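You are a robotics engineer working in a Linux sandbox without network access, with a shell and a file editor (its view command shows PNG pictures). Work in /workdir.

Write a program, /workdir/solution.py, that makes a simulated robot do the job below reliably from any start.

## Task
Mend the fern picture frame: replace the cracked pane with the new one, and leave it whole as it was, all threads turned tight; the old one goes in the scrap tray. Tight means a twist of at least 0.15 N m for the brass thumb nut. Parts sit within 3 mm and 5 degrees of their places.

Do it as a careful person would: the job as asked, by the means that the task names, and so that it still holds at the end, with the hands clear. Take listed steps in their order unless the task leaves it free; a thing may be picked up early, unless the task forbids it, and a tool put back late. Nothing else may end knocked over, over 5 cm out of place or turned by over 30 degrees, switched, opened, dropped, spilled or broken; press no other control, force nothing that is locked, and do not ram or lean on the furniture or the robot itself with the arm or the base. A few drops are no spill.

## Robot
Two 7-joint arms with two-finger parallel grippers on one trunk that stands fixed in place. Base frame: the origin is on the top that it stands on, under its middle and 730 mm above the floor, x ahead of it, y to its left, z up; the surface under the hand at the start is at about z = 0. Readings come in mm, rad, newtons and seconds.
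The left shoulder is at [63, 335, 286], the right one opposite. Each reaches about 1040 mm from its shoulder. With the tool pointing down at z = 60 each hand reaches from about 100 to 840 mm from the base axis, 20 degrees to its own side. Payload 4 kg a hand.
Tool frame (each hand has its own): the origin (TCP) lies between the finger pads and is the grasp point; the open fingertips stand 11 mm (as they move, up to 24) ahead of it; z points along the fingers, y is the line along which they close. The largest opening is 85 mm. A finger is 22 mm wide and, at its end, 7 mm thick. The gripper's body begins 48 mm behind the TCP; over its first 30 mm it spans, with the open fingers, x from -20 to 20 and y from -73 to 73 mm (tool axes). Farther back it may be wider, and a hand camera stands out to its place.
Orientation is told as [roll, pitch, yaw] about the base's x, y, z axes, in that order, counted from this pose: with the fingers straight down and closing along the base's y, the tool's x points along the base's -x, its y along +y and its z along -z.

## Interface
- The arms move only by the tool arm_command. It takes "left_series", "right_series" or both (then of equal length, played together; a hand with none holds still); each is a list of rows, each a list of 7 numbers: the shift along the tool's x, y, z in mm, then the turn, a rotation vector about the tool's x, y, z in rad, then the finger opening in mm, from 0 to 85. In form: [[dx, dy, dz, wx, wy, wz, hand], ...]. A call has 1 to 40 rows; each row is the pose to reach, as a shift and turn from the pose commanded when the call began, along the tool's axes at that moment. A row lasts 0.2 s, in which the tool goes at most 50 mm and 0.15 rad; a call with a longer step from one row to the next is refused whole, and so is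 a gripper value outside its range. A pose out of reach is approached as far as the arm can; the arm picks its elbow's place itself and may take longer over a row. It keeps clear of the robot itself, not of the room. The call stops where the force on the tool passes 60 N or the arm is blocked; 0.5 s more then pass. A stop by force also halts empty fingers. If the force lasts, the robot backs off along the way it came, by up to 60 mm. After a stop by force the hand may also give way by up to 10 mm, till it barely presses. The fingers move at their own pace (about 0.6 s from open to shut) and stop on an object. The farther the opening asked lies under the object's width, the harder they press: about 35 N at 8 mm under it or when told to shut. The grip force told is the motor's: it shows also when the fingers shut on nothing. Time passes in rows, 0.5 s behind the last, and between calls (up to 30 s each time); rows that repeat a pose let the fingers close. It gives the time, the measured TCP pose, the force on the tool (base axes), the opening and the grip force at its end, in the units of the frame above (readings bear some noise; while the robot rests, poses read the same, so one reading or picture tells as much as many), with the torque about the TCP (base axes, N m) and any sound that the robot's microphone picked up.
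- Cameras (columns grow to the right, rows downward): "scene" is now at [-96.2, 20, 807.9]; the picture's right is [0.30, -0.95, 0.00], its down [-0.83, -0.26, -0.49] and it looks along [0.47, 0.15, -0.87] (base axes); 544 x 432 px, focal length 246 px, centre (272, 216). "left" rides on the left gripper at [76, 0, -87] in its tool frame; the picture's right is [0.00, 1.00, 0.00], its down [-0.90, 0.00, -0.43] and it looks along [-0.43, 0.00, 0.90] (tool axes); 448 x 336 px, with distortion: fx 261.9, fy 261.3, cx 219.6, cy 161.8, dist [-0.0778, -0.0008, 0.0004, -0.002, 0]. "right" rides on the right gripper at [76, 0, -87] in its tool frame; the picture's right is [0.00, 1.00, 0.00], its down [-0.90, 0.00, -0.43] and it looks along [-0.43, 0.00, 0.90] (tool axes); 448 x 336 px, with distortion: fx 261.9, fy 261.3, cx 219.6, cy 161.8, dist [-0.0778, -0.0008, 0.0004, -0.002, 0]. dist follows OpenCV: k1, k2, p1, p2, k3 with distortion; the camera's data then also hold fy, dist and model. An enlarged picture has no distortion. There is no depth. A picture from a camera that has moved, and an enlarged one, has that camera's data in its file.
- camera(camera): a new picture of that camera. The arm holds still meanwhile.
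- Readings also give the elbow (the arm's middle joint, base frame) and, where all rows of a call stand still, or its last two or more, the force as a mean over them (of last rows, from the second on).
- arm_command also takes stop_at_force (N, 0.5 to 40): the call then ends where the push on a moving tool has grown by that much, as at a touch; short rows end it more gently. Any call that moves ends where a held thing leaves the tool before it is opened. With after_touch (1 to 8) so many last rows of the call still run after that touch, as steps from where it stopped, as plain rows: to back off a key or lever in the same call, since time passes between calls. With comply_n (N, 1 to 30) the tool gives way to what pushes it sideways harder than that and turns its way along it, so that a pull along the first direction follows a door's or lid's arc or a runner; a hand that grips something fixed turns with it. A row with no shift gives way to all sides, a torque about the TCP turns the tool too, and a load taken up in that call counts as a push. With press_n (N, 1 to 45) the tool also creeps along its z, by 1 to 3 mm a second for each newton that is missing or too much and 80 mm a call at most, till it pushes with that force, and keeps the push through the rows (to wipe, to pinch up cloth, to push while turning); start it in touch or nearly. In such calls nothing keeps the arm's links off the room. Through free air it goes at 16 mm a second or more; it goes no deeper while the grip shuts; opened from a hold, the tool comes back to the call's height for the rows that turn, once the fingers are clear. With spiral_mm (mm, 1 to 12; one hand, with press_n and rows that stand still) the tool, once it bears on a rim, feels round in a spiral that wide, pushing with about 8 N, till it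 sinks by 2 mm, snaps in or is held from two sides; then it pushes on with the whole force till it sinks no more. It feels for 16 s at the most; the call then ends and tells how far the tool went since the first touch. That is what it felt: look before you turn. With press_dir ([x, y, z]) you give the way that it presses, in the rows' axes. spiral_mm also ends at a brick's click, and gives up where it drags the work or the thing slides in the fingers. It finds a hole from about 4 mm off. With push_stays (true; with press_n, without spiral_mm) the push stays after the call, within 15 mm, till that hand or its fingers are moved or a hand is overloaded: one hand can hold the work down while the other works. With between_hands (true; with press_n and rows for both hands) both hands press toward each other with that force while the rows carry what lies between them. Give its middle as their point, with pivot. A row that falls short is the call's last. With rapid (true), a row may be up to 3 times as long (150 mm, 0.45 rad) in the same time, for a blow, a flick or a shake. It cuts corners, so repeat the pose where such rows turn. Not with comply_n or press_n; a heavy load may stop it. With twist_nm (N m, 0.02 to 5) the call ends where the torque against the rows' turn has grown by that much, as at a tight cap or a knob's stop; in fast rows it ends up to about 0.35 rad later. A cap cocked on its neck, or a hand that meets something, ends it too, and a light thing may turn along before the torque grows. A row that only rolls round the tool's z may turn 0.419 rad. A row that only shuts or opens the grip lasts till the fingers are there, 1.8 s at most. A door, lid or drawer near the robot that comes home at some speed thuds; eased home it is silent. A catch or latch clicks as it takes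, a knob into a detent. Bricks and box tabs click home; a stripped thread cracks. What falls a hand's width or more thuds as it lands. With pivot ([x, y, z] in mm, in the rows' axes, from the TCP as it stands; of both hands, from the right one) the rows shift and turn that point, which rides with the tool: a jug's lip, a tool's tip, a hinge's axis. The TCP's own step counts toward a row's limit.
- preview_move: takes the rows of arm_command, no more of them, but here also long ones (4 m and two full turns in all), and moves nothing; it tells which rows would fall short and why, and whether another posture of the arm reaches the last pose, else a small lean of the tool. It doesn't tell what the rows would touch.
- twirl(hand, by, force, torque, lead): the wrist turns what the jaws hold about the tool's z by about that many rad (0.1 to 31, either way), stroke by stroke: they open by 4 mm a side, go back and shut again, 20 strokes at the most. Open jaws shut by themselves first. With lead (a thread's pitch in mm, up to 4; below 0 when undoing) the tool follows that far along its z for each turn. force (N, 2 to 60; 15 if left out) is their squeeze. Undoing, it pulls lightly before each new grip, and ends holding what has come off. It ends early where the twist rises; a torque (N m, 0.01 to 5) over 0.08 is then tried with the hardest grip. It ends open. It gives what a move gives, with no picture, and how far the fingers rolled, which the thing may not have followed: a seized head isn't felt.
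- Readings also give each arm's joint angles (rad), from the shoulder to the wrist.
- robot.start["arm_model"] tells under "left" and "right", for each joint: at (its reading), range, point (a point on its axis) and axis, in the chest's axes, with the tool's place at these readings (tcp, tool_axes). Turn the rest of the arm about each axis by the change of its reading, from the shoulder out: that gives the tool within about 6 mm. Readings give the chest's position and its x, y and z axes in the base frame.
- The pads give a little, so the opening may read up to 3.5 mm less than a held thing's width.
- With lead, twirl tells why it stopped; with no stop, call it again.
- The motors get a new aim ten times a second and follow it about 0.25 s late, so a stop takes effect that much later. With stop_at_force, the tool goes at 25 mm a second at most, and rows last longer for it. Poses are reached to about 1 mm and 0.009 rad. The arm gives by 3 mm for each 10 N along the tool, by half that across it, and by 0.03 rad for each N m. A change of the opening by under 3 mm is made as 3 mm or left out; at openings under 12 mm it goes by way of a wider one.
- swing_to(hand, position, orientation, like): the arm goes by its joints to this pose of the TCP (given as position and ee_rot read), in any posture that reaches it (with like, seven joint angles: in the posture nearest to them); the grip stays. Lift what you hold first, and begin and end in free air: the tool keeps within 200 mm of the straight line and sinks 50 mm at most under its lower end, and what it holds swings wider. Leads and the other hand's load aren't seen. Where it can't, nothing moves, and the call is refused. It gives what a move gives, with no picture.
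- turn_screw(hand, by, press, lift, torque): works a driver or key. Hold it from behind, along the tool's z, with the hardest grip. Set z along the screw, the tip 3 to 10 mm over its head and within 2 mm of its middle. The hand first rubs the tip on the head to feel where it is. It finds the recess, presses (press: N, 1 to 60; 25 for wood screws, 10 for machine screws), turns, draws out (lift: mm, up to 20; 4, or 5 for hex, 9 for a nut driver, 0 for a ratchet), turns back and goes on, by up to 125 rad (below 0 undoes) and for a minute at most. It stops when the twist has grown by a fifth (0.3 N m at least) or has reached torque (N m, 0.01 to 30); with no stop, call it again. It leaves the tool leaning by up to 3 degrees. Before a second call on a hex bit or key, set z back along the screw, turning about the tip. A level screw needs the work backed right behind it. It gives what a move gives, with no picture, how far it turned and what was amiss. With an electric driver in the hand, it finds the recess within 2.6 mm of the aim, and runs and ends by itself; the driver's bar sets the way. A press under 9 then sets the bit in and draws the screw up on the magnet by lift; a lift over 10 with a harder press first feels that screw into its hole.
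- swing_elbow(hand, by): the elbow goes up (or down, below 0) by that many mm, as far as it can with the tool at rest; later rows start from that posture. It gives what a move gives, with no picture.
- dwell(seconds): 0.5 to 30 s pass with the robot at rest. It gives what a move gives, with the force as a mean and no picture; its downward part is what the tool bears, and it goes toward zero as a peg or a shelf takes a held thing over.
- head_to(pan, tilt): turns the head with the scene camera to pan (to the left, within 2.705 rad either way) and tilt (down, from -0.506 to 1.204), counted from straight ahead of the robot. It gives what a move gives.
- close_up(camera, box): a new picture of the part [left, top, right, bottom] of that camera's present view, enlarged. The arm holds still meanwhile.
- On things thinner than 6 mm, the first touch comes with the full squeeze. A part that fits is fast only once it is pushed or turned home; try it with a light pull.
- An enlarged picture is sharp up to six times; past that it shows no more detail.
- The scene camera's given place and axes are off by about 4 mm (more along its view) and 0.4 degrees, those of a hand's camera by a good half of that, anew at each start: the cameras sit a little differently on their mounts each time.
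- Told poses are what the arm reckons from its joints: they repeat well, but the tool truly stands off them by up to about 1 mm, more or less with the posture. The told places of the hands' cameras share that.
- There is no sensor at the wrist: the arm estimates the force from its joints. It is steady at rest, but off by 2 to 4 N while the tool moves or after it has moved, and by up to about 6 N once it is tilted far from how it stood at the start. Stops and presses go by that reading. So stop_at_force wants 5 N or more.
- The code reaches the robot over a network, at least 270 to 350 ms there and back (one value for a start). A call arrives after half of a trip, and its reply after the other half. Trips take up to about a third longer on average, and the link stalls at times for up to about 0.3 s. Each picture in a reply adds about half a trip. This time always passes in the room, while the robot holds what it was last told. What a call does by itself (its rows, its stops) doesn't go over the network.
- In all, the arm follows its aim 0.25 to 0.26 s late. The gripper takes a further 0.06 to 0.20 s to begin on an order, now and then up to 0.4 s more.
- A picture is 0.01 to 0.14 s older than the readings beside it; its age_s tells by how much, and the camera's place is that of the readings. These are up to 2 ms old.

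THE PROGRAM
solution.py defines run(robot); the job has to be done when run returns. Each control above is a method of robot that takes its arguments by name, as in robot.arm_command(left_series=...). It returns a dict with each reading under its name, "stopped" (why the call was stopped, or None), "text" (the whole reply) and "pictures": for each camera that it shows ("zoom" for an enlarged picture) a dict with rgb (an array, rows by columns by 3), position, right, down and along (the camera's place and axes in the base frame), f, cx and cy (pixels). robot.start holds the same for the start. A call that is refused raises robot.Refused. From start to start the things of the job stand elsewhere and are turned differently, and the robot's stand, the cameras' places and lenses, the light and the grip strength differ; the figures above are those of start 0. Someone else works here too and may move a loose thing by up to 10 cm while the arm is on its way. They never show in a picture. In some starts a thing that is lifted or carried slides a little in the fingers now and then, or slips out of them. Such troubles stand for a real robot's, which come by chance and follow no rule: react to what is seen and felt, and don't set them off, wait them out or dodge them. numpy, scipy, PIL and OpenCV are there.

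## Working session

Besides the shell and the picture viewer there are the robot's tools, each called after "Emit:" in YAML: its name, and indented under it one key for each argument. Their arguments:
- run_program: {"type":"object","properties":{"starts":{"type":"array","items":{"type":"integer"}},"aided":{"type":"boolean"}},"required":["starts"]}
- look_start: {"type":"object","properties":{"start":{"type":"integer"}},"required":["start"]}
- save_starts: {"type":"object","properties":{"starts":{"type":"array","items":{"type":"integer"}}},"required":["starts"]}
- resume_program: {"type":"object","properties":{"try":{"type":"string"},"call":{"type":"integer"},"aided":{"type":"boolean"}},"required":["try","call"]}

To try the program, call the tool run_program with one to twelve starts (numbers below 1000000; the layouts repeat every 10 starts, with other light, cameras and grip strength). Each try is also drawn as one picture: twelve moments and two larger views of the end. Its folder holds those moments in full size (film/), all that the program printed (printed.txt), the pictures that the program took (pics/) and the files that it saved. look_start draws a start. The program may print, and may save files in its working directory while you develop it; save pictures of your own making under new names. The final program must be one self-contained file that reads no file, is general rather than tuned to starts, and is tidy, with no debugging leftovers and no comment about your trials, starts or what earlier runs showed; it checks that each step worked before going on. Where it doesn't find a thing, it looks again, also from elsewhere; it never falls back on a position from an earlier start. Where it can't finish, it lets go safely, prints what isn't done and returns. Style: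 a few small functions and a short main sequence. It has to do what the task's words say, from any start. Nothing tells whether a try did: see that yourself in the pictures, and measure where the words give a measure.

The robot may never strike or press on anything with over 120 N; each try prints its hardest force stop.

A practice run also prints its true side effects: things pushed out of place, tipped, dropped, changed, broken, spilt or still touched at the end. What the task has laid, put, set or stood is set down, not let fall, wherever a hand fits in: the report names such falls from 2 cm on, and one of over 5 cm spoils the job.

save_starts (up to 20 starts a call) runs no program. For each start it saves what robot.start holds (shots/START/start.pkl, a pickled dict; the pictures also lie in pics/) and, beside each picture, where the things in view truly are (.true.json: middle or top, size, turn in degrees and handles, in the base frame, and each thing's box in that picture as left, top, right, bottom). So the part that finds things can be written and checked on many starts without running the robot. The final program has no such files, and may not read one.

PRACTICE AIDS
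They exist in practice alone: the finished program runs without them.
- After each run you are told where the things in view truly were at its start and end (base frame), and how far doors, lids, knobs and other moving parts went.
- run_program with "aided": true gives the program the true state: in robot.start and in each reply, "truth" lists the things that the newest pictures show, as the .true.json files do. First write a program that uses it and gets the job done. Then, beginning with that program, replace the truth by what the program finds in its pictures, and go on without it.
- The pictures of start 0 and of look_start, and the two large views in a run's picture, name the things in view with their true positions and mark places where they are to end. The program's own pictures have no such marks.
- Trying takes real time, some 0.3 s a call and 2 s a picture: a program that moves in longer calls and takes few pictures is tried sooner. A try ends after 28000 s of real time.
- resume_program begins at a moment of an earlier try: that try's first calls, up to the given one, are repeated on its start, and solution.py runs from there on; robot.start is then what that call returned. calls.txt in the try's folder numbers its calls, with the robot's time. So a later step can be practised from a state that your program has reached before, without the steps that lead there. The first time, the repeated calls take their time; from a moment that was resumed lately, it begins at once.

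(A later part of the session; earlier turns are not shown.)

Emit:
run_program:
  starts: [60,61,62,63,64,65,66,67,68,69]
  aided: true

```text
start 60: the program ran to its end; ended at 447 s after 175 calls; force stops 0; side effects: none; picture: runs/019_start60/film.png
truly, at the start (base frame, mm): fern picture middle [329.0, 172.0, 46.0], turned -111.0 degrees; new pane middle [239.0, 457.0, 66.0], turned -104.0 degrees; oak rim middle [329.0, 172.0, 77.0], turned -111.0 degrees; brass thumb nut middle [301.0, 276.0, 90.0], turned -111.0 degrees; brass thumb nut middle [239.0, 112.0, 90.0], turned -111.0 degrees; brass thumb nut middle [419.0, 232.0, 90.0], turned -111.0 degrees; brass thumb nut middle [357.0, 67.0, 90.0], turned -111.0 degrees; cracked pane middle [329.0, 172.0, 69.0], turned -111.0 degrees; scrap top [319.0, -119.0, 4.0], turned -82.0 degrees; easel leaflet middle [637.0, 431.0, 133.0], turned -90.0 degrees; scrap tray middle [319.0, -119.0, 15.0], turned -82.0 degrees; glazing leaflet middle [603.0, -83.0, 133.0], turned -93.0 degrees; felted block middle [239.0, 457.0, 32.0], turned -104.0 degrees; red team shirt middle [316.0, -389.0, 35.0], its own corners (two of the hem, then the upper outer ends) [[236.0, -383.0, 2.0], [315.0, -363.0, 1.0], [334.0, -487.0, 1.0], [256.0, -316.0, 3.0]], the middle of its top edge [408.0, -441.0, 2.0], 18% lying open
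truly, at the end (base frame, mm): fern picture middle [330.0, 171.0, 46.0], turned -100.0 degrees; new pane middle [239.0, 463.0, 66.0], turned -104.0 degrees; oak rim middle [330.0, 171.0, 77.0], turned -100.0 degrees; brass thumb nut middle [119.0, 158.0, 8.0], turned 38.0 degrees; brass thumb nut middle [252.0, 96.0, 90.0], turned -100.0 degrees; brass thumb nut middle [408.0, 246.0, 90.0], turned -100.0 degrees; brass thumb nut middle [376.0, 73.0, 90.0], turned -100.0 degrees; cracked pane middle [330.0, 171.0, 69.0], turned -100.0 degrees; scrap top [319.0, -119.0, 4.0], turned -82.0 degrees; scrap tray middle [319.0, -119.0, 15.0], turned -82.0 degrees; felted block middle [239.0, 457.0, 32.0], turned -104.0 degrees; shipping label middle [183.0, 761.0, 75.0], turned -90.0 degrees; glazing leaflet middle [603.0, -83.0, 133.0], turned -93.0 degrees; easel leaflet middle [637.0, 431.0, 133.0], turned -90.0 degrees
SLIP/heard at call 88
found 0 0 (array([241., 274.,   8.]), 0) 2
ok 11
found 1 1 (array([172., 314.,  11.]), 90) 8
Unfinished('the right arm did not get through')

start 61: the program ran to its end; ended at 386 s after 167 calls; force stops 0; side effects: so nut is still touched; picture: runs/019_start61/film.png
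truly, at the start (base frame, mm): fern picture middle [291.0, 217.0, 46.0], turned -117.0 degrees; new pane middle [312.0, 544.0, 66.0], turned -93.0 degrees; oak rim middle [291.0, 217.0, 77.0], turned -117.0 degrees; brass thumb nut middle [275.0, 324.0, 90.0], turned -117.0 degrees; brass thumb nut middle [195.0, 168.0, 90.0], turned -117.0 degrees; brass thumb nut middle [387.0, 267.0, 90.0], turned -117.0 degrees; brass thumb nut middle [307.0, 110.0, 90.0], turned -117.0 degrees; cracked pane middle [291.0, 217.0, 69.0], turned -117.0 degrees; scrap top [334.0, -97.0, 4.0], turned -117.0 degrees; easel leaflet middle [637.0, 431.0, 133.0], turned -90.0 degrees; felted block middle [312.0, 544.0, 32.0], turned -93.0 degrees; scrap tray middle [334.0, -97.0, 15.0], turned -117.0 degrees; glazing leaflet middle [631.0, -40.0, 133.0], turned -89.0 degrees
truly, at the end (base frame, mm): fern picture middle [307.0, 216.0, 46.0], turned -87.0 degrees; new pane middle [312.0, 544.0, 66.0], turned -93.0 degrees; oak rim middle [307.0, 216.0, 77.0], turned -87.0 degrees; brass thumb nut middle [239.0, 300.0, 90.0], turned -87.0 degrees; brass thumb nut middle [249.0, 124.0, 90.0], turned -87.0 degrees; brass thumb nut middle [426.0, -13.0, 103.0], turned -119.0 degrees; brass thumb nut middle [375.0, 131.0, 90.0], turned -87.0 degrees; cracked pane middle [307.0, 216.0, 69.0], turned -87.0 degrees; scrap top [334.0, -97.0, 4.0], turned -117.0 degrees; scrap tray middle [334.0, -97.0, 15.0], turned -117.0 degrees; glazing leaflet middle [631.0, -40.0, 133.0], turned -89.0 degrees; red team shirt middle [316.0, -389.0, 35.0], its own corners (two of the hem, then the upper outer ends) [[236.0, -383.0, 2.0], [315.0, -363.0, 1.0], [334.0, -487.0, 1.0], [256.0, -316.0, 3.0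]], the middle of its top edge [408.0, -441.0, 2.0], 18% lying open
SLIP/heard at call 85
found 0 0 (array([530., 331.,  12.]), 30) 27
ok 53
SLIP/heard at call 141
found 1 0 (array([443., 346.,   8.]), 0) 6
ok 15
Unfinished('the left arm did not get through')

start 62: the program ran to its end; ended at 663 s after 212 calls; force stops 0; side effects: none; picture: runs/019_start62/film.png
truly, at the start (base frame, mm): fern picture middle [253.0, 218.0, 46.0], turned -111.0 degrees; new pane middle [285.0, 538.0, 66.0], turned -94.0 degrees; oak rim middle [253.0, 218.0, 77.0], turned -111.0 degrees; brass thumb nut middle [226.0, 323.0, 90.0], turned -111.0 degrees; brass thumb nut middle [162.0, 159.0, 90.0], turned -111.0 degrees; brass thumb nut middle [344.0, 277.0, 90.0], turned -111.0 degrees; brass thumb nut middle [279.0, 113.0, 90.0], turned -111.0 degrees; cracked pane middle [253.0, 218.0, 69.0], turned -111.0 degrees; scrap top [331.0, -53.0, 4.0], turned -91.0 degrees; scrap tray middle [331.0, -53.0, 15.0], turned -91.0 degrees; felted block middle [285.0, 538.0, 32.0], turned -94.0 degrees; glazing leaflet middle [554.0, -122.0, 133.0], turned -90.0 degrees; easel leaflet middle [637.0, 431.0, 133.0], turned -90.0 degrees; shipping label middle [183.0, 761.0, 75.0], turned -90.0 degrees; label feeder middle [209.0, 761.0, 38.0], turned -90.0 degrees
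truly, at the end (base frame, mm): fern picture middle [300.0, 233.0, 46.0], turned -91.0 degrees; new pane middle [285.0, 538.0, 66.0], turned -94.0 degrees; oak rim middle [300.0, 233.0, 77.0], turned -91.0 degrees; brass thumb nut middle [239.0, 323.0, 90.0], turned -91.0 degrees; brass thumb nut middle [234.0, 147.0, 90.0], turned -91.0 degrees; brass thumb nut middle [365.0, 319.0, 90.0], turned -91.0 degrees; brass thumb nut middle [360.0, 143.0, 90.0], turned -36.0 degrees; cracked pane middle [300.0, 233.0, 69.0], turned -91.0 degrees; scrap top [331.0, -53.0, 4.0], turned -91.0 degrees; shipping label middle [183.0, 761.0, 75.0], turned -90.0 degrees; red team shirt middle [316.0, -389.0, 35.0], its own corners (two of the hem, then the upper outer ends) [[236.0, -383.0, 2.0], [315.0, -363.0, 1.0], [334.0, -487.0, 1.0], [256.0, -316.0, 3.0]], the middle of its top edge [409.0, -441.0, 2.0], 18% lying open; glazing leaflet middle [554.0, -122.0, 133.0], turned -90.0 degrees
SLIP/heard at call 89
found 0 0 (array([450., 141.,   8.]), 0) 9
ok 19
found 1 0 (array([439., 141.,   8.]), 0) 2
ok 11
found 2 1 (array([363., -65.,  15.]), 86) 5
ok 69

start 63: the program ran to its end; ended at 691 s after 226 calls; force stops 0; side effects: none; picture: runs/019_start63/film.png
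truly, at the start (base frame, mm): fern picture middle [331.0, 185.0, 46.0], turned -66.0 degrees; new pane middle [221.0, 462.0, 66.0], turned -87.0 degrees; oak rim middle [331.0, 185.0, 77.0], turned -66.0 degrees; brass thumb nut middle [237.0, 239.0, 90.0], turned -66.0 degrees; brass thumb nut middle [310.0, 79.0, 90.0], turned -66.0 degrees; brass thumb nut middle [352.0, 291.0, 90.0], turned -66.0 degrees; brass thumb nut middle [424.0, 131.0, 90.0], turned -66.0 degrees; cracked pane middle [331.0, 185.0, 69.0], turned -66.0 degrees; scrap top [308.0, -119.0, 4.0], turned -78.0 degrees; easel leaflet middle [637.0, 431.0, 133.0], turned -90.0 degrees; glazing leaflet middle [599.0, -54.0, 133.0], turned -88.0 degrees; scrap tray middle [308.0, -119.0, 15.0], turned -78.0 degrees; felted block middle [221.0, 462.0, 32.0], turned -87.0 degrees
truly, at the end (base frame, mm): fern picture middle [331.0, 183.0, 46.0], turned -97.0 degrees; new pane middle [221.0, 462.0, 66.0], turned -87.0 degrees; oak rim middle [331.0, 183.0, 77.0], turned -97.0 degrees; brass thumb nut middle [279.0, 278.0, 90.0], turned -97.0 degrees; brass thumb nut middle [258.0, 103.0, 90.0], turned -97.0 degrees; brass thumb nut middle [404.0, 263.0, 90.0], turned -97.0 degrees; brass thumb nut middle [383.0, 88.0, 90.0], turned -103.0 degrees; cracked pane middle [331.0, 183.0, 69.0], turned -97.0 degrees; scrap top [308.0, -119.0, 4.0], turned -78.0 degrees; shipping label middle [183.0, 761.0, 75.0], turned -90.0 degrees; red team shirt middle [316.0, -389.0, 35.0], its own corners (two of the hem, then the upper outer ends) [[236.0, -383.0, 2.0], [315.0, -363.0, 1.0], [334.0, -487.0, 1.0], [256.0, -316.0, 3.0]], the middle of its top edge [408.0, -441.0, 2.0], 18% lying open; scrap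 tray middle [308.0, -119.0, 15.0], turned -78.0 degrees; glazing leaflet middle [599.0, -54.0, 133.0], turned -88.0 degrees
found 0 0 (array([393.,  73.,  91.]), 0) 2
ok 25
SLIP/heard at call 120
found 1 0 (array([346., -14.,  12.]), 0) 2
ok 11
found 2 1 (array([116., 123.,  11.]), 90) 5
ok 74

start 64: the program ran to its end; ended at 381 s after 146 calls; force stops 0; side effects: none; picture: runs/019_start64/film.png
truly, at the start (base frame, mm): fern picture middle [200.0, 172.0, 46.0], turned -104.0 degrees; new pane middle [281.0, 525.0, 66.0], turned -61.0 degrees; oak rim middle [200.0, 172.0, 77.0], turned -104.0 degrees; brass thumb nut middle [159.0, 272.0, 90.0], turned -104.0 degrees; brass thumb nut middle [118.0, 101.0, 90.0], turned -104.0 degrees; brass thumb nut middle [282.0, 242.0, 90.0], turned -104.0 degrees; brass thumb nut middle [240.0, 71.0, 90.0], turned -104.0 degrees; cracked pane middle [200.0, 172.0, 69.0], turned -104.0 degrees; scrap top [321.0, -101.0, 4.0], turned -90.0 degrees; felted block middle [281.0, 525.0, 32.0], turned -61.0 degrees; easel leaflet middle [637.0, 431.0, 133.0], turned -90.0 degrees; scrap tray middle [321.0, -101.0, 15.0], turned -90.0 degrees; glazing leaflet middle [586.0, -143.0, 133.0], turned -77.0 degrees; shipping label middle [183.0, 761.0, 75.0], turned -90.0 degrees; label feeder middle [209.0, 761.0, 38.0], turned -90.0 degrees
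truly, at the end (base frame, mm): fern picture middle [290.0, 216.0, 46.0], turned -94.0 degrees; new pane middle [281.0, 525.0, 66.0], turned -61.0 degrees; oak rim middle [290.0, 216.0, 77.0], turned -94.0 degrees; brass thumb nut middle [232.0, 308.0, 90.0], turned -94.0 degrees; brass thumb nut middle [203.0, 126.0, 11.0], turned 87.0 degrees; brass thumb nut middle [358.0, 300.0, 90.0], turned -94.0 degrees; brass thumb nut middle [347.0, 124.0, 90.0], turned -94.0 degrees; cracked pane middle [290.0, 216.0, 69.0], turned -94.0 degrees; scrap top [321.0, -101.0, 4.0], turned -90.0 degrees; scrap tray middle [321.0, -101.0, 15.0], turned -90.0 degrees; red team shirt middle [316.0, -389.0, 35.0], its own corners (two of the hem, then the upper outer ends) [[236.0, -383.0, 2.0], [315.0, -363.0, 1.0], [334.0, -487.0, 1.0], [256.0, -316.0, 3.0]], the middle of its top edge [408.0, -441.0, 2.0], 18% lying open; shipping label middle [183.0, 761.0, 75.0], turned -90.0 degrees; label feeder middle [209.0, 761.0, 38.0], turned -90.0 degrees; glazing leaflet middle [586.0, -143.0, 133.0], turned -77.0 degrees
Unfinished("can't find a nut")

start 65: the program ran to its end; ended at 675 s after 227 calls; force stops 0; side effects: none; picture: runs/019_start65/film.png
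truly, at the start (base frame, mm): fern picture middle [192.0, 193.0, 46.0], turned -88.0 degrees; new pane middle [271.0, 465.0, 66.0], turned -75.0 degrees; oak rim middle [192.0, 193.0, 77.0], turned -88.0 degrees; brass thumb nut middle [127.0, 279.0, 90.0], turned -88.0 degrees; brass thumb nut middle [132.0, 103.0, 90.0], turned -88.0 degrees; brass thumb nut middle [253.0, 283.0, 90.0], turned -88.0 degrees; brass thumb nut middle [258.0, 107.0, 90.0], turned -88.0 degrees; cracked pane middle [192.0, 193.0, 69.0], turned -88.0 degrees; scrap top [287.0, -112.0, 4.0], turned -108.0 degrees; red team shirt middle [316.0, -389.0, 35.0], its own corners (two of the hem, then the upper outer ends) [[236.0, -383.0, 2.0], [315.0, -363.0, 1.0], [334.0, -487.0, 1.0], [256.0, -316.0, 3.0]], the middle of its top edge [409.0, -441.0, 2.0], 18% lying open; felted block middle [271.0, 465.0, 32.0], turned -75.0 degrees; easel leaflet middle [637.0, 431.0, 133.0], turned -90.0 degrees; glazing leaflet middle [621.0, -24.0, 133.0], turned -86.0 degrees; scrap tray middle [287.0, -112.0, 15.0], turned -108.0 degrees
truly, at the end (base frame, mm): fern picture middle [299.0, 193.0, 46.0], turned -89.0 degrees; new pane middle [271.0, 465.0, 66.0], turned -75.0 degrees; oak rim middle [299.0, 193.0, 77.0], turned -89.0 degrees; brass thumb nut middle [234.0, 279.0, 90.0], turned -89.0 degrees; brass thumb nut middle [237.0, 103.0, 90.0], turned -89.0 degrees; brass thumb nut middle [360.0, 282.0, 90.0], turned -89.0 degrees; brass thumb nut middle [363.0, 106.0, 90.0], turned 144.0 degrees; cracked pane middle [299.0, 193.0, 69.0], turned -89.0 degrees; scrap top [285.0, -116.0, 4.0], turned -108.0 degrees; red team shirt middle [316.0, -389.0, 35.0], its own corners (two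 of the hem, then the upper outer ends) [[236.0, -383.0, 2.0], [315.0, -363.0, 1.0], [334.0, -487.0, 1.0], [256.0, -316.0, 3.0]], the middle of its top edge [409.0, -441.0, 2.0], 18% lying open; label feeder middle [209.0, 761.0, 38.0], turned -90.0 degrees; scrap tray middle [285.0, -116.0, 15.0], turned -108.0 degrees
found 0 0 (array([387.,  68.,   8.]), 0) 2
ok 26
SLIP/heard at call 113
found 1 1 (array([313.,  49.,  11.]), 90) 16
ok 74
SLIP/heard at call 188
found 2 0 (array([ 452., -167.,    8.]), 0) 6
ok 34

start 66: the program ran to its end; ended at 999 s after 365 calls; force stops 0; side effects: none; picture: runs/019_start66/film.png
truly, at the start (base frame, mm): fern picture middle [196.0, 20.0, 46.0], turned -99.0 degrees; new pane middle [235.0, 339.0, 66.0], turned -98.0 degrees; oak rim middle [196.0, 20.0, 77.0], turned -99.0 degrees; brass thumb nut middle [147.0, 117.0, 90.0], turned -99.0 degrees; brass thumb nut middle [120.0, -57.0, 90.0], turned -99.0 degrees; brass thumb nut middle [271.0, 98.0, 90.0], turned -99.0 degrees; brass thumb nut middle [245.0, -76.0, 90.0], turned -99.0 degrees; cracked pane middle [196.0, 20.0, 69.0], turned -99.0 degrees; scrap top [285.0, -275.0, 4.0], turned -88.0 degrees; glazing leaflet middle [557.0, -205.0, 133.0], turned -85.0 degrees; easel leaflet middle [587.0, 281.0, 133.0], turned -90.0 degrees; red team shirt middle [266.0, -539.0, 35.0], its own corners (two of the hem, then the upper outer ends) [[186.0, -533.0, 2.0], [265.0, -513.0, 1.0], [284.0, -637.0, 1.0], [206.0, -466.0, 3.0]], the middle of its top edge [358.0, -591.0, 2.0], 18% lying open; scrap tray middle [285.0, -275.0, 15.0], turned -88.0 degrees
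truly, at the end (base frame, mm): fern picture middle [227.0, 20.0, 46.0], turned -79.0 degrees; new pane middle [235.0, 339.0, 66.0], turned -98.0 degrees; oak rim middle [227.0, 20.0, 77.0], turned -79.0 degrees; brass thumb nut middle [148.0, 94.0, 90.0], turned -79.0 degrees; brass thumb nut middle [183.0, -79.0, 90.0], turned -79.0 degrees; brass thumb nut middle [272.0, 119.0, 90.0], turned -79.0 degrees; brass thumb nut middle [306.0, -54.0, 90.0], turned 49.0 degrees; cracked pane middle [227.0, 20.0, 69.0], turned -79.0 degrees; scrap top [285.0, -276.0, 4.0], turned -88.0 degrees; shipping label middle [133.0, 611.0, 75.0], turned -90.0 degrees; glazing leaflet middle [557.0, -205.0, 133.0], turned -85.0 degrees; label feeder middle [159.0, 611.0, 38.0], turned -90.0 degrees; scrap tray middle [285.0, -276.0, 15.0], turned -88.0 degrees; red tape gun middle [197.0, 755.0, 29.0], turned 2.0 degrees
SLIP/heard at call 86
found 0 2 (array([ 313., -124.,    8.]), 180) 7
ok 71
SLIP/heard at call 160
found 1 0 (array([336.,  38.,   8.]), 0) 2
SLIP/heard at call 176
SLIP/heard at call 203
ok 61
found 2 1 (array([392.,  75.,  11.]), 90) 7
ok 125

start 67: the program ran to its end; ended at 627 s after 240 calls; force stops 0; side effects: none; picture: runs/019_start67/film.png
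truly, at the start (base frame, mm): fern picture middle [231.0, 278.0, 46.0], turned -68.0 degrees; new pane middle [281.0, 627.0, 66.0], turned -67.0 degrees; oak rim middle [231.0, 278.0, 77.0], turned -68.0 degrees; brass thumb nut middle [140.0, 336.0, 90.0], turned -68.0 degrees; brass thumb nut middle [205.0, 172.0, 90.0], turned -68.0 degrees; brass thumb nut middle [256.0, 383.0, 90.0], turned -68.0 degrees; brass thumb nut middle [322.0, 219.0, 90.0], turned -68.0 degrees; cracked pane middle [231.0, 278.0, 69.0], turned -68.0 degrees; scrap top [306.0, -23.0, 4.0], turned -70.0 degrees; red team shirt middle [316.0, -289.0, 35.0], its own corners (two of the hem, then the upper outer ends) [[236.0, -283.0, 2.0], [315.0, -263.0, 1.0], [334.0, -387.0, 1.0], [256.0, -216.0, 3.0]], the middle of its top edge [409.0, -341.0, 2.0], 18% lying open; easel leaflet middle [637.0, 531.0, 133.0], turned -90.0 degrees; felted block middle [281.0, 627.0, 32.0], turned -67.0 degrees; glazing leaflet middle [573.0, 55.0, 133.0], turned -90.0 degrees; scrap tray middle [306.0, -23.0, 15.0], turned -70.0 degrees
truly, at the end (base frame, mm): fern picture middle [308.0, 262.0, 46.0], turned -89.0 degrees; new pane middle [281.0, 627.0, 66.0], turned -67.0 degrees; oak rim middle [308.0, 262.0, 77.0], turned -89.0 degrees; brass thumb nut middle [243.0, 349.0, 90.0], turned -89.0 degrees; brass thumb nut middle [247.0, 173.0, 90.0], turned -89.0 degrees; brass thumb nut middle [488.0, 301.0, 11.0], turned 144.0 degrees; brass thumb nut middle [373.0, 176.0, 90.0], turned -89.0 degrees; cracked pane middle [308.0, 262.0, 69.0], turned -89.0 degrees; scrap top [306.0, -23.0, 4.0], turned -70.0 degrees; easel leaflet middle [637.0, 531.0, 133.0], turned -90.0 degrees; glazing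 leaflet middle [573.0, 55.0, 133.0], turned -90.0 degrees; felted block middle [281.0, 627.0, 32.0], turned -67.0 degrees; red team shirt middle [316.0, -289.0, 35.0], its own corners (two of the hem, then the upper outer ends) [[236.0, -283.0, 2.0], [315.0, -263.0, 1.0], [334.0, -387.0, 1.0], [256.0, -216.0, 3.0]], the middle of its top edge [409.0, -341.0, 2.0], 18% lying open; scrap tray middle [306.0, -23.0, 15.0], turned -70.0 degrees
SLIP/heard at call 89
found 0 1 (array([488., 301.,  11.]), 86) 8
Unfinished('a step failed again and again')

start 68: the program ran to its end; ended at 291 s after 124 calls; force stops 0; side effects: so nut is still touched; picture: runs/019_start68/film.png
truly, at the start (base frame, mm): fern picture middle [279.0, 266.0, 46.0], turned -119.0 degrees; new pane middle [302.0, 625.0, 66.0], turned -60.0 degrees; oak rim middle [279.0, 266.0, 77.0], turned -119.0 degrees; brass thumb nut middle [267.0, 373.0, 90.0], turned -119.0 degrees; brass thumb nut middle [182.0, 220.0, 90.0], turned -119.0 degrees; brass thumb nut middle [377.0, 312.0, 90.0], turned -119.0 degrees; brass thumb nut middle [292.0, 158.0, 90.0], turned -119.0 degrees; cracked pane middle [279.0, 266.0, 69.0], turned -119.0 degrees; scrap top [312.0, -39.0, 4.0], turned -83.0 degrees; scrap tray middle [312.0, -39.0, 15.0], turned -83.0 degrees; glazing leaflet middle [603.0, 85.0, 133.0], turned -87.0 degrees; easel leaflet middle [637.0, 531.0, 133.0], turned -90.0 degrees; felted block middle [302.0, 625.0, 32.0], turned -60.0 degrees; red team shirt middle [316.0, -289.0, 35.0], its own corners (two of the hem, then the upper outer ends) [[236.0, -283.0, 2.0], [315.0, -263.0, 1.0], [334.0, -387.0, 1.0], [256.0, -216.0, 3.0]], the middle of its top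 edge [409.0, -341.0, 2.0], 18% lying open
truly, at the end (base frame, mm): fern picture middle [311.0, 249.0, 46.0], turned -79.0 degrees; new pane middle [302.0, 625.0, 66.0], turned -60.0 degrees; oak rim middle [311.0, 249.0, 77.0], turned -79.0 degrees; brass thumb nut middle [232.0, 323.0, 90.0], turned -79.0 degrees; brass thumb nut middle [266.0, 150.0, 90.0], turned -79.0 degrees; brass thumb nut middle [376.0, 430.0, 105.0], turned -151.0 degrees; brass thumb nut middle [390.0, 174.0, 90.0], turned -79.0 degrees; cracked pane middle [311.0, 249.0, 69.0], turned -79.0 degrees; scrap top [312.0, -39.0, 4.0], turned -83.0 degrees; felted block middle [302.0, 625.0, 32.0], turned -60.0 degrees; easel leaflet middle [637.0, 531.0, 133.0], turned -90.0 degrees; red team shirt middle [316.0, -289.0, 35.0], its own corners (two of the hem, then the upper outer ends) [[236.0, -283.0, 2.0], [315.0, -263.0, 1.0], [334.0, -387.0, 1.0], [256.0, -216.0, 3.0]], the middle of its top edge [409.0, -341.0, 2.0], 18% lying open; glazing leaflet middle [603.0, 85.0, 133.0], turned -87.0 degrees
SLIP/heard at call 86
found 0 0 (array([429., 377.,   8.]), 0) 8
ok 17
SLIP/heard at call 106
found 1 1 (array([404., 386.,  11.]), 90) 6
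Unfinished('there is no room to set a nut down')

start 69: the program ran to its end; ended at 466 s after 207 calls; force stops 0; side effects: none; picture: runs/019_start69/film.png
truly, at the start (base frame, mm): fern picture middle [183.0, -13.0, 46.0], turned -104.0 degrees; new pane middle [280.0, 277.0, 66.0], turned -112.0 degrees; oak rim middle [183.0, -13.0, 77.0], turned -104.0 degrees; brass thumb nut middle [144.0, 88.0, 90.0], turned -104.0 degrees; brass thumb nut middle [100.0, -82.0, 90.0], turned -104.0 degrees; brass thumb nut middle [266.0, 57.0, 90.0], turned -104.0 degrees; brass thumb nut middle [222.0, -114.0, 90.0], turned -104.0 degrees; cracked pane middle [183.0, -13.0, 69.0], turned -104.0 degrees; scrap top [315.0, -300.0, 4.0], turned -71.0 degrees; red team shirt middle [316.0, -589.0, 35.0], its own corners (two of the hem, then the upper outer ends) [[236.0, -583.0, 2.0], [315.0, -563.0, 1.0], [334.0, -687.0, 1.0], [256.0, -516.0, 3.0]], the middle of its top edge [408.0, -641.0, 2.0], 18% lying open; glazing leaflet middle [608.0, -266.0, 133.0], turned -92.0 degrees; easel leaflet middle [637.0, 231.0, 133.0], turned -90.0 degrees; scrap tray middle [315.0, -300.0, 15.0], turned -71.0 degrees
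truly, at the end (base frame, mm): fern picture middle [213.0, -27.0, 46.0], turned -95.0 degrees; new pane middle [280.0, 277.0, 66.0], turned -112.0 degrees; oak rim middle [213.0, -27.0, 77.0], turned -95.0 degrees; brass thumb nut middle [158.0, 66.0, 90.0], turned -95.0 degrees; brass thumb nut middle [280.0, 7.0, 91.0], turned -180.0 degrees; brass thumb nut middle [283.0, 55.0, 90.0], turned -95.0 degrees; brass thumb nut middle [267.0, -120.0, 90.0], turned -95.0 degrees; cracked pane middle [213.0, -27.0, 69.0], turned -95.0 degrees; scrap top [315.0, -300.0, 4.0], turned -71.0 degrees; glazing leaflet middle [608.0, -266.0, 133.0], turned -92.0 degrees; scrap tray middle [315.0, -300.0, 15.0], turned -71.0 degrees
SLIP/heard at call 86
found 0 1 (array([ 172., -147.,   11.]), 90) 8
ok 55
found 1 0 (array([285.,  19.,  90.]), 0) 2
SLIP/heard at call 155
Unfinished('the left arm did not get through')
```

```bash
cd /workdir; cat lq; ./lq 019_60 100 180 210 | cut -c1-230; tail -12 runs/019_start60/log.txt
```

```text
#!/bin/bash
# lq run from to : compact log between call numbers
awk -v a=$2 -v b=$3 '/^[0-9]+ /{n=$1} n>=a&&n<=b' runs/${1/_/_*}/log.txt | grep -v "^[0-9]* close_up\|^  File\|^    [a-z~]\|^     *[~^]\|checkpoint\|^Traceback\|^$" | sed -E "s/ \[ ?-?[0-9]\.[0-9]? +-?[0-9]\.[0-9]? +-?[0-9]\.[0-9]? +-?[0-9]\.[0-9]? [^]]*\]/${J:+&}/; s/; the commanded pose.*//; s/arm_c //; s/stop_at_force/sf/; s/ +/ /g; s/brass thumb //" | cut -c1-${4:-170}
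100 r 7 t 260.4 [240.7,274.3,160.3] [1.0,0.7,-1.3] [-0.12,-0.01,-0.13] 22.0 36.3 
 T nut [242. 273. 141.] 69.0 0
101 r 1 t 261.6 [273.5,270.4,160.3] [1.1,-0.3,1.4] [-0.07,0.14,-0.11] 22.0 36.6 
 T nut [275. 269. 141.] 69.0 0
102 r 1 t 263.1 [273.4,270.4,160.1] [1.0,-0.2,1.8] [-0.09,0.13,-0.11] 40.0 0.1 
 T nut [171. 314. 11.] 159.0 88
=== DROP [272.96 270.37 160. 180. 0. 142.14]
 > nut_approach nut 0 [273.4 270.4 83. 0. 0. 139.19] -0.5
103 r 4 t 264.8 [318.2,231.6,205.7] [2.1,0.2,1.3] [-0.18,0.07,-0.09] 85.3 0.1 
 > loose_nuts []
105 r 14 t 269.1 [320.1,179.7,244.5] [2.1,1.7,-0.3] [-0.31,0.29,0.04] 85.3 0.2 
106 r 4 t 271.0 [305.0,294.5,283.8] [0.3,0.7,1.2] [-0.23,0.01,-0.15] 85.3 0.0 
 > loose_nuts [array([172.01, 313.9 , 0. ]), array([428.9, 218.9, 0. ]), array([431.65, 211.65, 0. ]), array([229.68, 21.97, 0. ])]
 > nut_approach nut 0 [172.01 313.9 0. 0. 0. 125.97] -0.25
108 r 4 t 273.6 [319.5,179.5,203.0] [1.8,1.8,0.5] [-0.33,0.28,-0.16] 85.3 0.0 
109 r 13 t 277.1 [188.1,291.6,122.4] [0.1,0.0,0.9] [-0.11,-0.17,-0.09] 85.3 0.0 
 > loose_nuts [array([171.42, 314.25, 0. ])]
 > nut_attitude 1 -1.87
 > find_nut 1 -1.87
 > nut_approach nut 0 [171.42 314.25 0. 0. 0. 126.02] -0.25
111 r 2 t 279.1 [188.5,290.2,159.7] [1.0,-0.2,0.1] [-0.05,0.04,-0.15] 85.3 0.1 
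112 r 2 t 281.1 [188.3,291.1,122.9] [0.6,-1.2,2.2] [0.07,-0.06,0.01] 85.3 0.0 
 > loose_nuts [array([171.44, 314.18, 0. ])]
 > nut_attitude 1 -1.88
 > find_nut 1 -1.88
 > nut_approach nut 0 [171.44 314.18 0. 0. 0. 162.47] -0.5
114 r 2 t 282.9 [188.4,291.2,160.5] [2.1,0.7,-1.7] [-0.17,0.21,0.02] 85.3 0.0 
115 r 7 t 285.3 [228.7,296.0,123.1] [1.5,0.2,1.0] [-0.07,0.04,-0.07] 85.3 0.1 
116 r 1 t 287.0 [228.6,296.1,123.3] [1.4,0.1,1.8] [-0.07,-0.02,-0.09] 35.7 0.1 
117 r 2 t 288.2 [194.3,307.1,56.4] [1.6,0.5,2.0] [-0.14,0.07,-0.09] 35.7 0.1 
118 r 6 sf=12 t 290.3 [180.3,311.0,29.4] [1.4,0.8,2.5] [-0.02,-0.01,0.01] 35.7 0.0 
 T new pane [239. 463. 66.] -104.0 0
119 r 1 t 292.2 [180.8,311.4,30.3] [1.3,0.6,2.2] [0.02,-0.02,-0.01] 15.1 16.4 
120 r 6 t 294.3 [228.8,296.5,123.0] [0.6,-0.1,0.1] [-0.07,-0.03,-0.11] 15.1 16.3 
 T nut [220. 299. 104.] 161.0 90
 T nut [408. 246. 90.] -100.0 0
 T nut [376. 73. 90.] -100.0 0
 > nut_place [140. 140. 0. 0. 0. 126.18]
121 r 2 t 296.6 [229.2,295.9,161.0] [3.1,-0.7,-0.5] [0.04,0.22,-0.06] 15.1 16.7 
 T nut [220. 299. 142.] 161.0 90
 T nut [252. 96. 90.] -100.0 0
122 swing r 0 by=400 t 298.0 [229.0,296.4,161.8] [2.3,1.1,-0.2] [-0.2,0.12,0.06] 15.1 16.7 ['right hand out of reach, approached as far as the arm can: row 1']
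123 r 22 t 303.3 [320.1,180.5,161.2] [0.6,1.8,-0.5] [-0.4,0.06,-0.12] 15.1 16.4 
 T nut [320. 180. 140.] 62.0 90
124 r 17 t 307.5 [175.3,91.0,123.2] [-0.5,0.6,3.1] [-0.24,-0.28,0.0] 15.1 16.5 
 T nut [170. 99. 104.] 125.0 90
125 r 4 t 309.2 [148.5,127.7,39.7] [1.9,-0.6,0.7] [-0.05,0.11,0.12] 14.8 15.9 
 T nut [143. 135. 21.] 125.0 90
126 r 3 t 311.4 [145.4,132.8,30.1] [1.4,2.6,5.6] [-0.39,-0.03,0.16] 14.8 16.4 
 T nut [140. 140. 11.] 126.0 90
127 r 1 t 312.8 [145.7,132.1,29.1] [3.5,1.3,2.2] [-0.35,0.21,0.23] 34.5 0.1 
 > pick_up_nut False
 > nut_approach nut 0 [140. 140. 0. 0. 0. 80.34] 0
128 r 7 t 315.2 [146.2,131.8,161.1] [0.7,1.2,-0.1] [-0.26,-0.02,-0.08] 34.5 0.0 
129 r 9 t 317.9 [140.3,140.4,121.1] [2.1,1.2,1.4] [-0.14,0.27,-0.19] 85.3 0.4 
 > loose_nuts [array([138.8 , 140.63, 0. ])]
 > nut_attitude 1 -2.52
 > find_nut 1 -2.52
 > nut_approach nut 0 [ 138.8 140.63 0. 0. 0. -144.56] 0
131 r 2 t 319.7 [139.8,139.5,161.1] [1.8,1.5,0.3] [-0.19,0.29,-0.2] 85.3 0.1 
132 r 5 t 322.3 [318.8,140.8,161.2] [1.0,1.2,-1.6] [-0.31,0.13,-0.18] 85.3 0.0 
133 swing r 0 by=400 t 323.7 [318.9,140.7,161.4] [0.7,-0.1,-0.3] [-0.08,0.17,-0.21] 85.3 0.0 ['right hand out of reach, approached as far as the arm can: row 1']
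134 r 24 t 329.4 [137.1,140.7,121.3] [1.2,0.8,0.9] [-0.16,0.25,-0.11] 85.3 0.1 
135 r 1 t 331.6 [139.0,140.6,121.0] [0.5,0.6,2.0] [-0.15,0.19,-0.08] 36.0 0.1 
136 r 2 t 332.8 [138.5,141.1,57.3] [0.9,-1.6,1.0] [0.11,0.0,0.06] 36.0 0.0 
137 r 6 sf=12 t 334.9 [138.4,140.8,27.2] [1.6,1.1,2.3] [-0.23,0.11,-0.06] 36.0 0.1 
138 r 1 t 336.3 [138.8,140.8,27.3] [2.0,1.2,2.7] [-0.21,0.18,-0.07] 22.0 38.1 
139 r 5 t 338.2 [138.9,141.2,121.0] [1.1,1.1,0.0] [-0.24,0.12,-0.13] 22.0 38.5 
 T nut [139. 141. 105.] 123.0 89
 > nut_place [340. -80. 4. 0. 0. -72.83]
140 r 2 t 342.2 [138.6,140.8,161.4] [0.6,0.5,-1.4] [-0.14,0.12,-0.25] 22.0 38.5 
 T nut [139. 141. 145.] 123.0 89
141 r 32 t 349.4 [319.9,30.8,160.4] [2.0,0.1,0.4] [-0.02,0.21,-0.17] 22.0 38.4 
 T nut [320. 30. 144.] -40.0 89
142 r 26 t 355.5 [340.3,-81.0,124.6] [1.1,0.5,0.7] [-0.27,0.21,-0.14] 22.0 38.4 
 T nut [340. -81. 108.] -165.0 89
143 r 3 t 356.9 [339.7,-79.8,43.6] [0.2,0.7,-0.2] [-0.08,0.03,-0.08] 22.0 37.9 
 T nut [340. -80. 27.] -165.0 89
 T nut [408. 246. 90.] -100.0 0
 T nut [376. 73. 90.] -100.0 0
144 r 3 t 358.4 [340.0,-79.9,31.4] [0.7,-0.3,1.8] [0.01,0.11,-0.1] 22.0 38.9 
 T nut [340. -80. 15.] -165.0 89
 T nut [252. 96. 90.] -100.0 0
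145 r 1 t 359.8 [340.0,-79.9,31.4] [0.7,-0.3,2.2] [0.02,0.11,-0.1] 33.9 0.1 
146 r 18 t 364.3 [335.4,-66.3,31.7] [0.3,0.2,1.1] [0.05,-0.01,-0.07] 33.9 0.1 
147 r 1 t 365.6 [335.3,-66.4,31.7] [-0.1,0.4,1.4] [0.06,-0.03,-0.05] 22.0 37.8 
148 r 7 t 367.8 [308.7,21.8,125.2] [0.3,-2.4,-0.9] [0.21,-0.02,-0.04] 22.0 38.1 
 T nut [313. 9. 109.] -165.0 90
 > change_grip None
 > nut_place [120. 160. 0. 0. 0. -54.49]
149 r 2 t 378.5 [308.1,22.5,161.1] [0.8,-0.4,-0.8] [-0.04,0.11,-0.26] 21.5 35.6 
 T nut [312. 9. 144.] -160.0 91
150 swing r 0 by=400 t 381.6 [308.3,22.5,161.0] [1.7,-1.4,0.7] [0.14,0.27,-0.18] 21.2 36.2 ['right hand out of reach, approached as far as the arm can: row 1']
151 r 31 t 388.6 [320.3,47.5,160.3] [2.5,0.2,2.4] [0.1,0.35,-0.2] 21.2 35.9 
 T nut [319. 45. 138.] 27.0 136
152 swing r 0 by=400 t 390.4 [319.9,47.2,160.3] [1.3,-0.1,0.3] [-0.02,0.17,-0.13] 21.2 35.7 ['right hand out of reach, approached as far as the arm can: row 1']
153 r 34 t 398.1 [181.6,73.0,120.1] [1.5,0.7,2.3] [-0.4,-0.24,0.02] 21.2 36.1 
 T nut [172. 87. 106.] -75.0 179
154 r 4 t 399.7 [133.0,141.6,35.5] [0.3,-0.9,1.0] [-0.02,-0.39,-0.18] 21.2 35.0 
 T nut [123. 156. 21.] -75.0 179
155 r 3 t 401.2 [128.5,148.5,27.5] [1.6,-0.2,2.7] [-0.24,-0.27,0.04] 21.2 35.5 
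 T nut [119. 162. 13.] -75.0 179
156 r 1 t 402.5 [128.5,148.3,27.6] [1.6,-0.2,3.2] [-0.23,-0.26,0.04] 34.5 0.1 
 T nut [119. 162. 8.] -77.0 180
157 r 18 t 407.0 [120.0,160.0,28.1] [0.3,0.4,0.4] [-0.12,0.07,-0.03] 34.5 0.2 
158 r 1 t 408.5 [120.0,159.7,27.8] [1.2,0.6,2.2] [-0.16,0.2,-0.03] 21.2 36.8 
159 r 5 t 410.3 [120.2,159.9,120.6] [0.9,0.7,-0.3] [-0.12,-0.01,-0.15] 21.2 36.9 
 T nut [119. 162. 101.] -77.0 180
 > change_grip None
 > nut_place [120. 160. 0. 0. 0. 60.1]
160 r 2 t 411.6 [120.1,159.8,161.0] [2.0,0.9,0.1] [-0.18,0.26,-0.27] 21.2 36.5 
 T nut [119. 162. 141.] -77.0 180
 T nut [408. 246. 90.] -100.0 0
 T nut [376. 73. 90.] -100.0 0
161 swing r 0 by=400 t 414.2 [120.0,159.7,160.5] [1.6,0.8,0.6] [-0.17,0.23,-0.07] 21.2 36.7 ['right hand out of reach, approached as far as the arm can: row 1']
162 r 31 t 421.2 [320.2,159.7,160.8] [0.6,-1.5,0.7] [0.15,0.07,-0.17] 21.2 36.9 
 T nut [319. 157. 141.] 40.0 180
 T nut [252. 96. 90.] -100.0 0
163 swing r 0 by=400 t 423.6 [320.0,159.9,160.8] [0.6,0.5,0.1] [-0.1,0.04,-0.13] 21.2 37.0 ['right hand out of reach, approached as far as the arm can: row 1']
164 r 13 t 427.0 [119.8,160.1,120.6] [1.6,-0.1,1.8] [-0.02,0.23,-0.15] 21.2 37.3 
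 T nut [118. 158. 100.] 38.0 180
165 r 3 t 428.5 [119.6,160.5,39.4] [1.4,-0.7,0.2] [0.05,0.14,-0.04] 21.2 36.9 
 T nut [118. 158. 19.] 38.0 180
166 r 3 t 429.9 [120.1,160.3,27.8] [0.8,-1.2,1.9] [0.13,0.07,-0.01] 21.2 37.1 
 T nut [119. 158. 8.] 38.0 180
167 r 1 t 431.2 [120.1,160.2,27.7] [0.8,-1.2,1.7] [0.1,0.08,-0.02] 34.5 0.0 
 > pick_up_nut False
 > nut_approach nut 0 [120. 160. 0. 0. 0. 60.1] 0
168 r 7 t 433.5 [119.7,159.3,161.5] [0.4,0.7,0.8] [-0.1,0.09,-0.18] 34.5 0.2 
169 swing r 0 by=400 t 435.8 [119.9,159.8,160.6] [0.9,0.5,1.2] [-0.07,0.12,-0.09] 34.5 0.0 ['right hand out of reach, approached as far as the arm can: row 1']
170 r 1 t 437.4 [120.3,160.0,120.7] [0.0,0.4,2.3] [-0.15,-0.01,-0.07] 85.3 0.0 
 > loose_nuts [array([119. , 159.23, 0. ])]
 > nut_attitude 0 None
 > find_nut 0 None
 > nut_approach nut 0 [ 119. 159.23 0. 0. 0. -139.37] 0
172 r 2 t 439.3 [120.1,160.1,160.7] [1.5,-1.1,0.6] [0.18,0.2,-0.15] 85.3 0.0 
173 r 8 t 441.7 [320.3,159.7,160.1] [2.4,0.2,0.3] [-0.04,0.31,-0.12] 85.3 0.1 
174 swing r 0 by=400 t 443.5 [319.9,160.0,160.4] [1.2,-1.0,1.1] [0.13,0.19,-0.11] 85.3 0.1 ['right hand out of reach, approached as far as the arm can: row 1']
175 r 25 t 446.3 [318.6,158.4,160.1] [2.6,0.7,1.2] [-0.09,0.3,-0.06] 85.3 0.0 ['right hand out of reach, approached as far as the arm can: row 7 (row 7: joint 6, 7 at its end (1 is at the shoulder); short by 2.
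<run_path>.Unfinished: the right arm did not get through
    try: r = f(*a, **k)
             ~^^^^^^^^^
  File "solution.py", line 1120, in pick_up_nut
    arm.travel(drawn_back(hold))
    ~~~~~~~~~~^^^^^^^^^^^^^^^^^^
  File "solution.py", line 421, in travel
    return self.hop(after, target, **how)
           ~~~~~~~~^^^^^^^^^^^^^^^^^^^^^^
  File "solution.py", line 409, in hop
    raise Unfinished(f"the {self.name} arm did not get through")
<run_path>.Unfinished: the right arm did not get through
```

```bash
cd /workdir && grep -E "^17[2-5] " runs/019_start60/log.txt | cut -c1-420; echo; grep -v "^      T\|^  File\|^    [a-z~]\|^     *[~^]" runs/019_start61/log.txt | tail -16 | cut -c1-420; echo; grep -v "^      T\|^  File\|^    [a-z~]\|^     *[~^]" runs/019_start69/log.txt | tail -10 | cut -c1-420
```

```text
172 arm_c r 2 t 439.3 [120.1,160.1,160.7] [1.5,-1.1,0.6] [0.18,0.2,-0.15] 85.3 0.0 [ 1.2  0.6 -0.4  1.6 -2.9 -1.   2.5]  
173 arm_c r 8 t 441.7 [320.3,159.7,160.1] [2.4,0.2,0.3] [-0.04,0.31,-0.12] 85.3 0.1 [ 0.7  0.8 -0.8  1.3 -2.6 -1.2  2.7]  
174 swing r 0 by=400 t 443.5 [319.9,160.0,160.4] [1.2,-1.0,1.1] [0.13,0.19,-0.11] 85.3 0.1 [ 0.8  0.7 -0.4  1.3 -2.8 -1.2  2.9]  ['right hand out of reach, approached as far as the arm can: row 1']
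175 arm_c r 25 t 446.3 [318.6,158.4,160.1] [2.6,0.7,1.2] [-0.09,0.3,-0.06] 85.3 0.0 [ 0.6  1.5 -2.1  1.3 -1.5 -2.   3.1]  ['right hand out of reach, approached as far as the arm can: row 7 (row 7: joint 6, 7 at its end (1 is at the shoulder); short by 2.0 mm and 0.175 rad)']

   > nut_place [440.    80.     0.     0.     0.    81.25]
158 arm_c l 2 t 362.4 [443.9,347.4,160.5] [0.2,-1.2,0.5] [0.1,-0.03,-0.04] 22.5 35.7 [-0.1  0.4 -0.1  1.9  0.   0.8 -0.8]  
159 arm_c l 15 t 366.2 [320.5,213.3,159.9] [-0.6,-1.7,0.7] [0.17,-0.2,-0.1] 22.5 35.8 [ 0.   0.2 -0.5  2.2  0.1  0.8 -0.2]  
160 arm_c l 28 t 372.7 [439.5,79.9,120.3] [-0.4,-0.6,1.0] [0.0,0.08,-0.02] 22.5 36.3 [ 0.5  0.6 -0.1  1.7  0.1  0.8 -2.1]  
161 arm_c l 3 t 374.2 [440.5,79.7,39.2] [-0.2,-0.7,0.8] [0.14,0.2,0.03] 22.5 36.2 [ 0.5  0.7 -0.1  1.8  0.1  0.6 -2.1]  
162 arm_c l 3 t 375.6 [440.2,79.8,27.5] [-0.1,-1.5,0.9] [0.05,0.03,-0.01] 22.5 36.0 [ 0.5  0.7 -0.1  1.8  0.1  0.6 -2.1]  
163 arm_c l 1 t 376.8 [440.3,79.8,27.5] [-0.2,-1.6,1.0] [0.08,0.03,-0.02] 34.0 0.0 [ 0.5  0.7 -0.1  1.8  0.1  0.6 -2.1]  
164 arm_c l 18 t 381.2 [437.7,65.6,27.0] [0.0,-1.2,0.5] [0.02,-0.21,-0.14] 34.0 0.0 [ 1.1  1.1  0.2  1.3  0.3  1.3 -2.5]  
165 arm_c l 1 t 382.5 [438.2,65.6,27.5] [0.9,-1.2,2.0] [-0.08,-0.25,-0.12] 22.5 36.8 [ 1.1  1.1  0.2  1.3  0.3  1.3 -2.5]  
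166 arm_c l 7 t 384.8 [423.4,-26.2,121.0] [-0.9,-0.2,-0.7] [-0.03,0.07,-0.19] 22.5 36.7 [ 1.1  1.1  0.2  0.9  0.3  1.7 -2.4]  
   > change_grip None
   > nut_place [ 460.     60.      0.      0.      0.   -125.69]
167 arm_c l 2 t 386.3 [423.7,-26.0,123.0] [-0.2,0.2,-0.7] [-0.11,0.08,-0.24] 22.5 36.6 [ 1.1  1.1  0.2  0.9  0.3  1.7 -2.4]  ['left hand out of reach, approached as far as the arm can: row 1 (row 1: the arm would meet the other arm; short by 17.0 mm and 0.0 rad)']
Traceback (most recent call last):
<run_path>.Unfinished: the left arm did not get through


   > loose_nuts []
203 arm_c l 2 t 458.9 [160.6,152.0,160.4] [-2.2,3.7,-0.9] [-0.39,-0.21,-0.17] 85.1 0.0 [ 0.8  0.2 -0.3  2.2  0.1  1.  -0.1]  
204 arm_c l 4 t 460.6 [205.3,123.8,281.0] [0.7,-0.7,-0.4] [0.02,0.12,-0.1] 85.1 0.1 [ 0.7 -0.1 -0.2  2.  -0.   1.2  0. ]  
205 close_up left
   > loose_nuts []
206 arm_c l 5 t 463.4 [319.9,-0.6,281.4] [0.4,1.4,-1.2] [-0.11,0.26,0.0] 85.1 0.1 [ 0.8  0.3 -0.2  1.6  0.1  1.3 -0.1]  
207 arm_c l 6 t 465.4 [425.0,-211.5,297.7] [-3.2,6.8,14.3] [-2.18,0.02,0.18] 85.1 0.0 [ 0.9  0.8 -0.2  0.8  0.1  1.4 -0. ]  ['left hand out of reach, approached as far as the arm can: row 6 (row 6: the arm would meet the other arm; short by 8.0 mm and 0.0 rad)']
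Traceback (most recent call last):
<run_path>.Unfinished: the left arm did not get through
```

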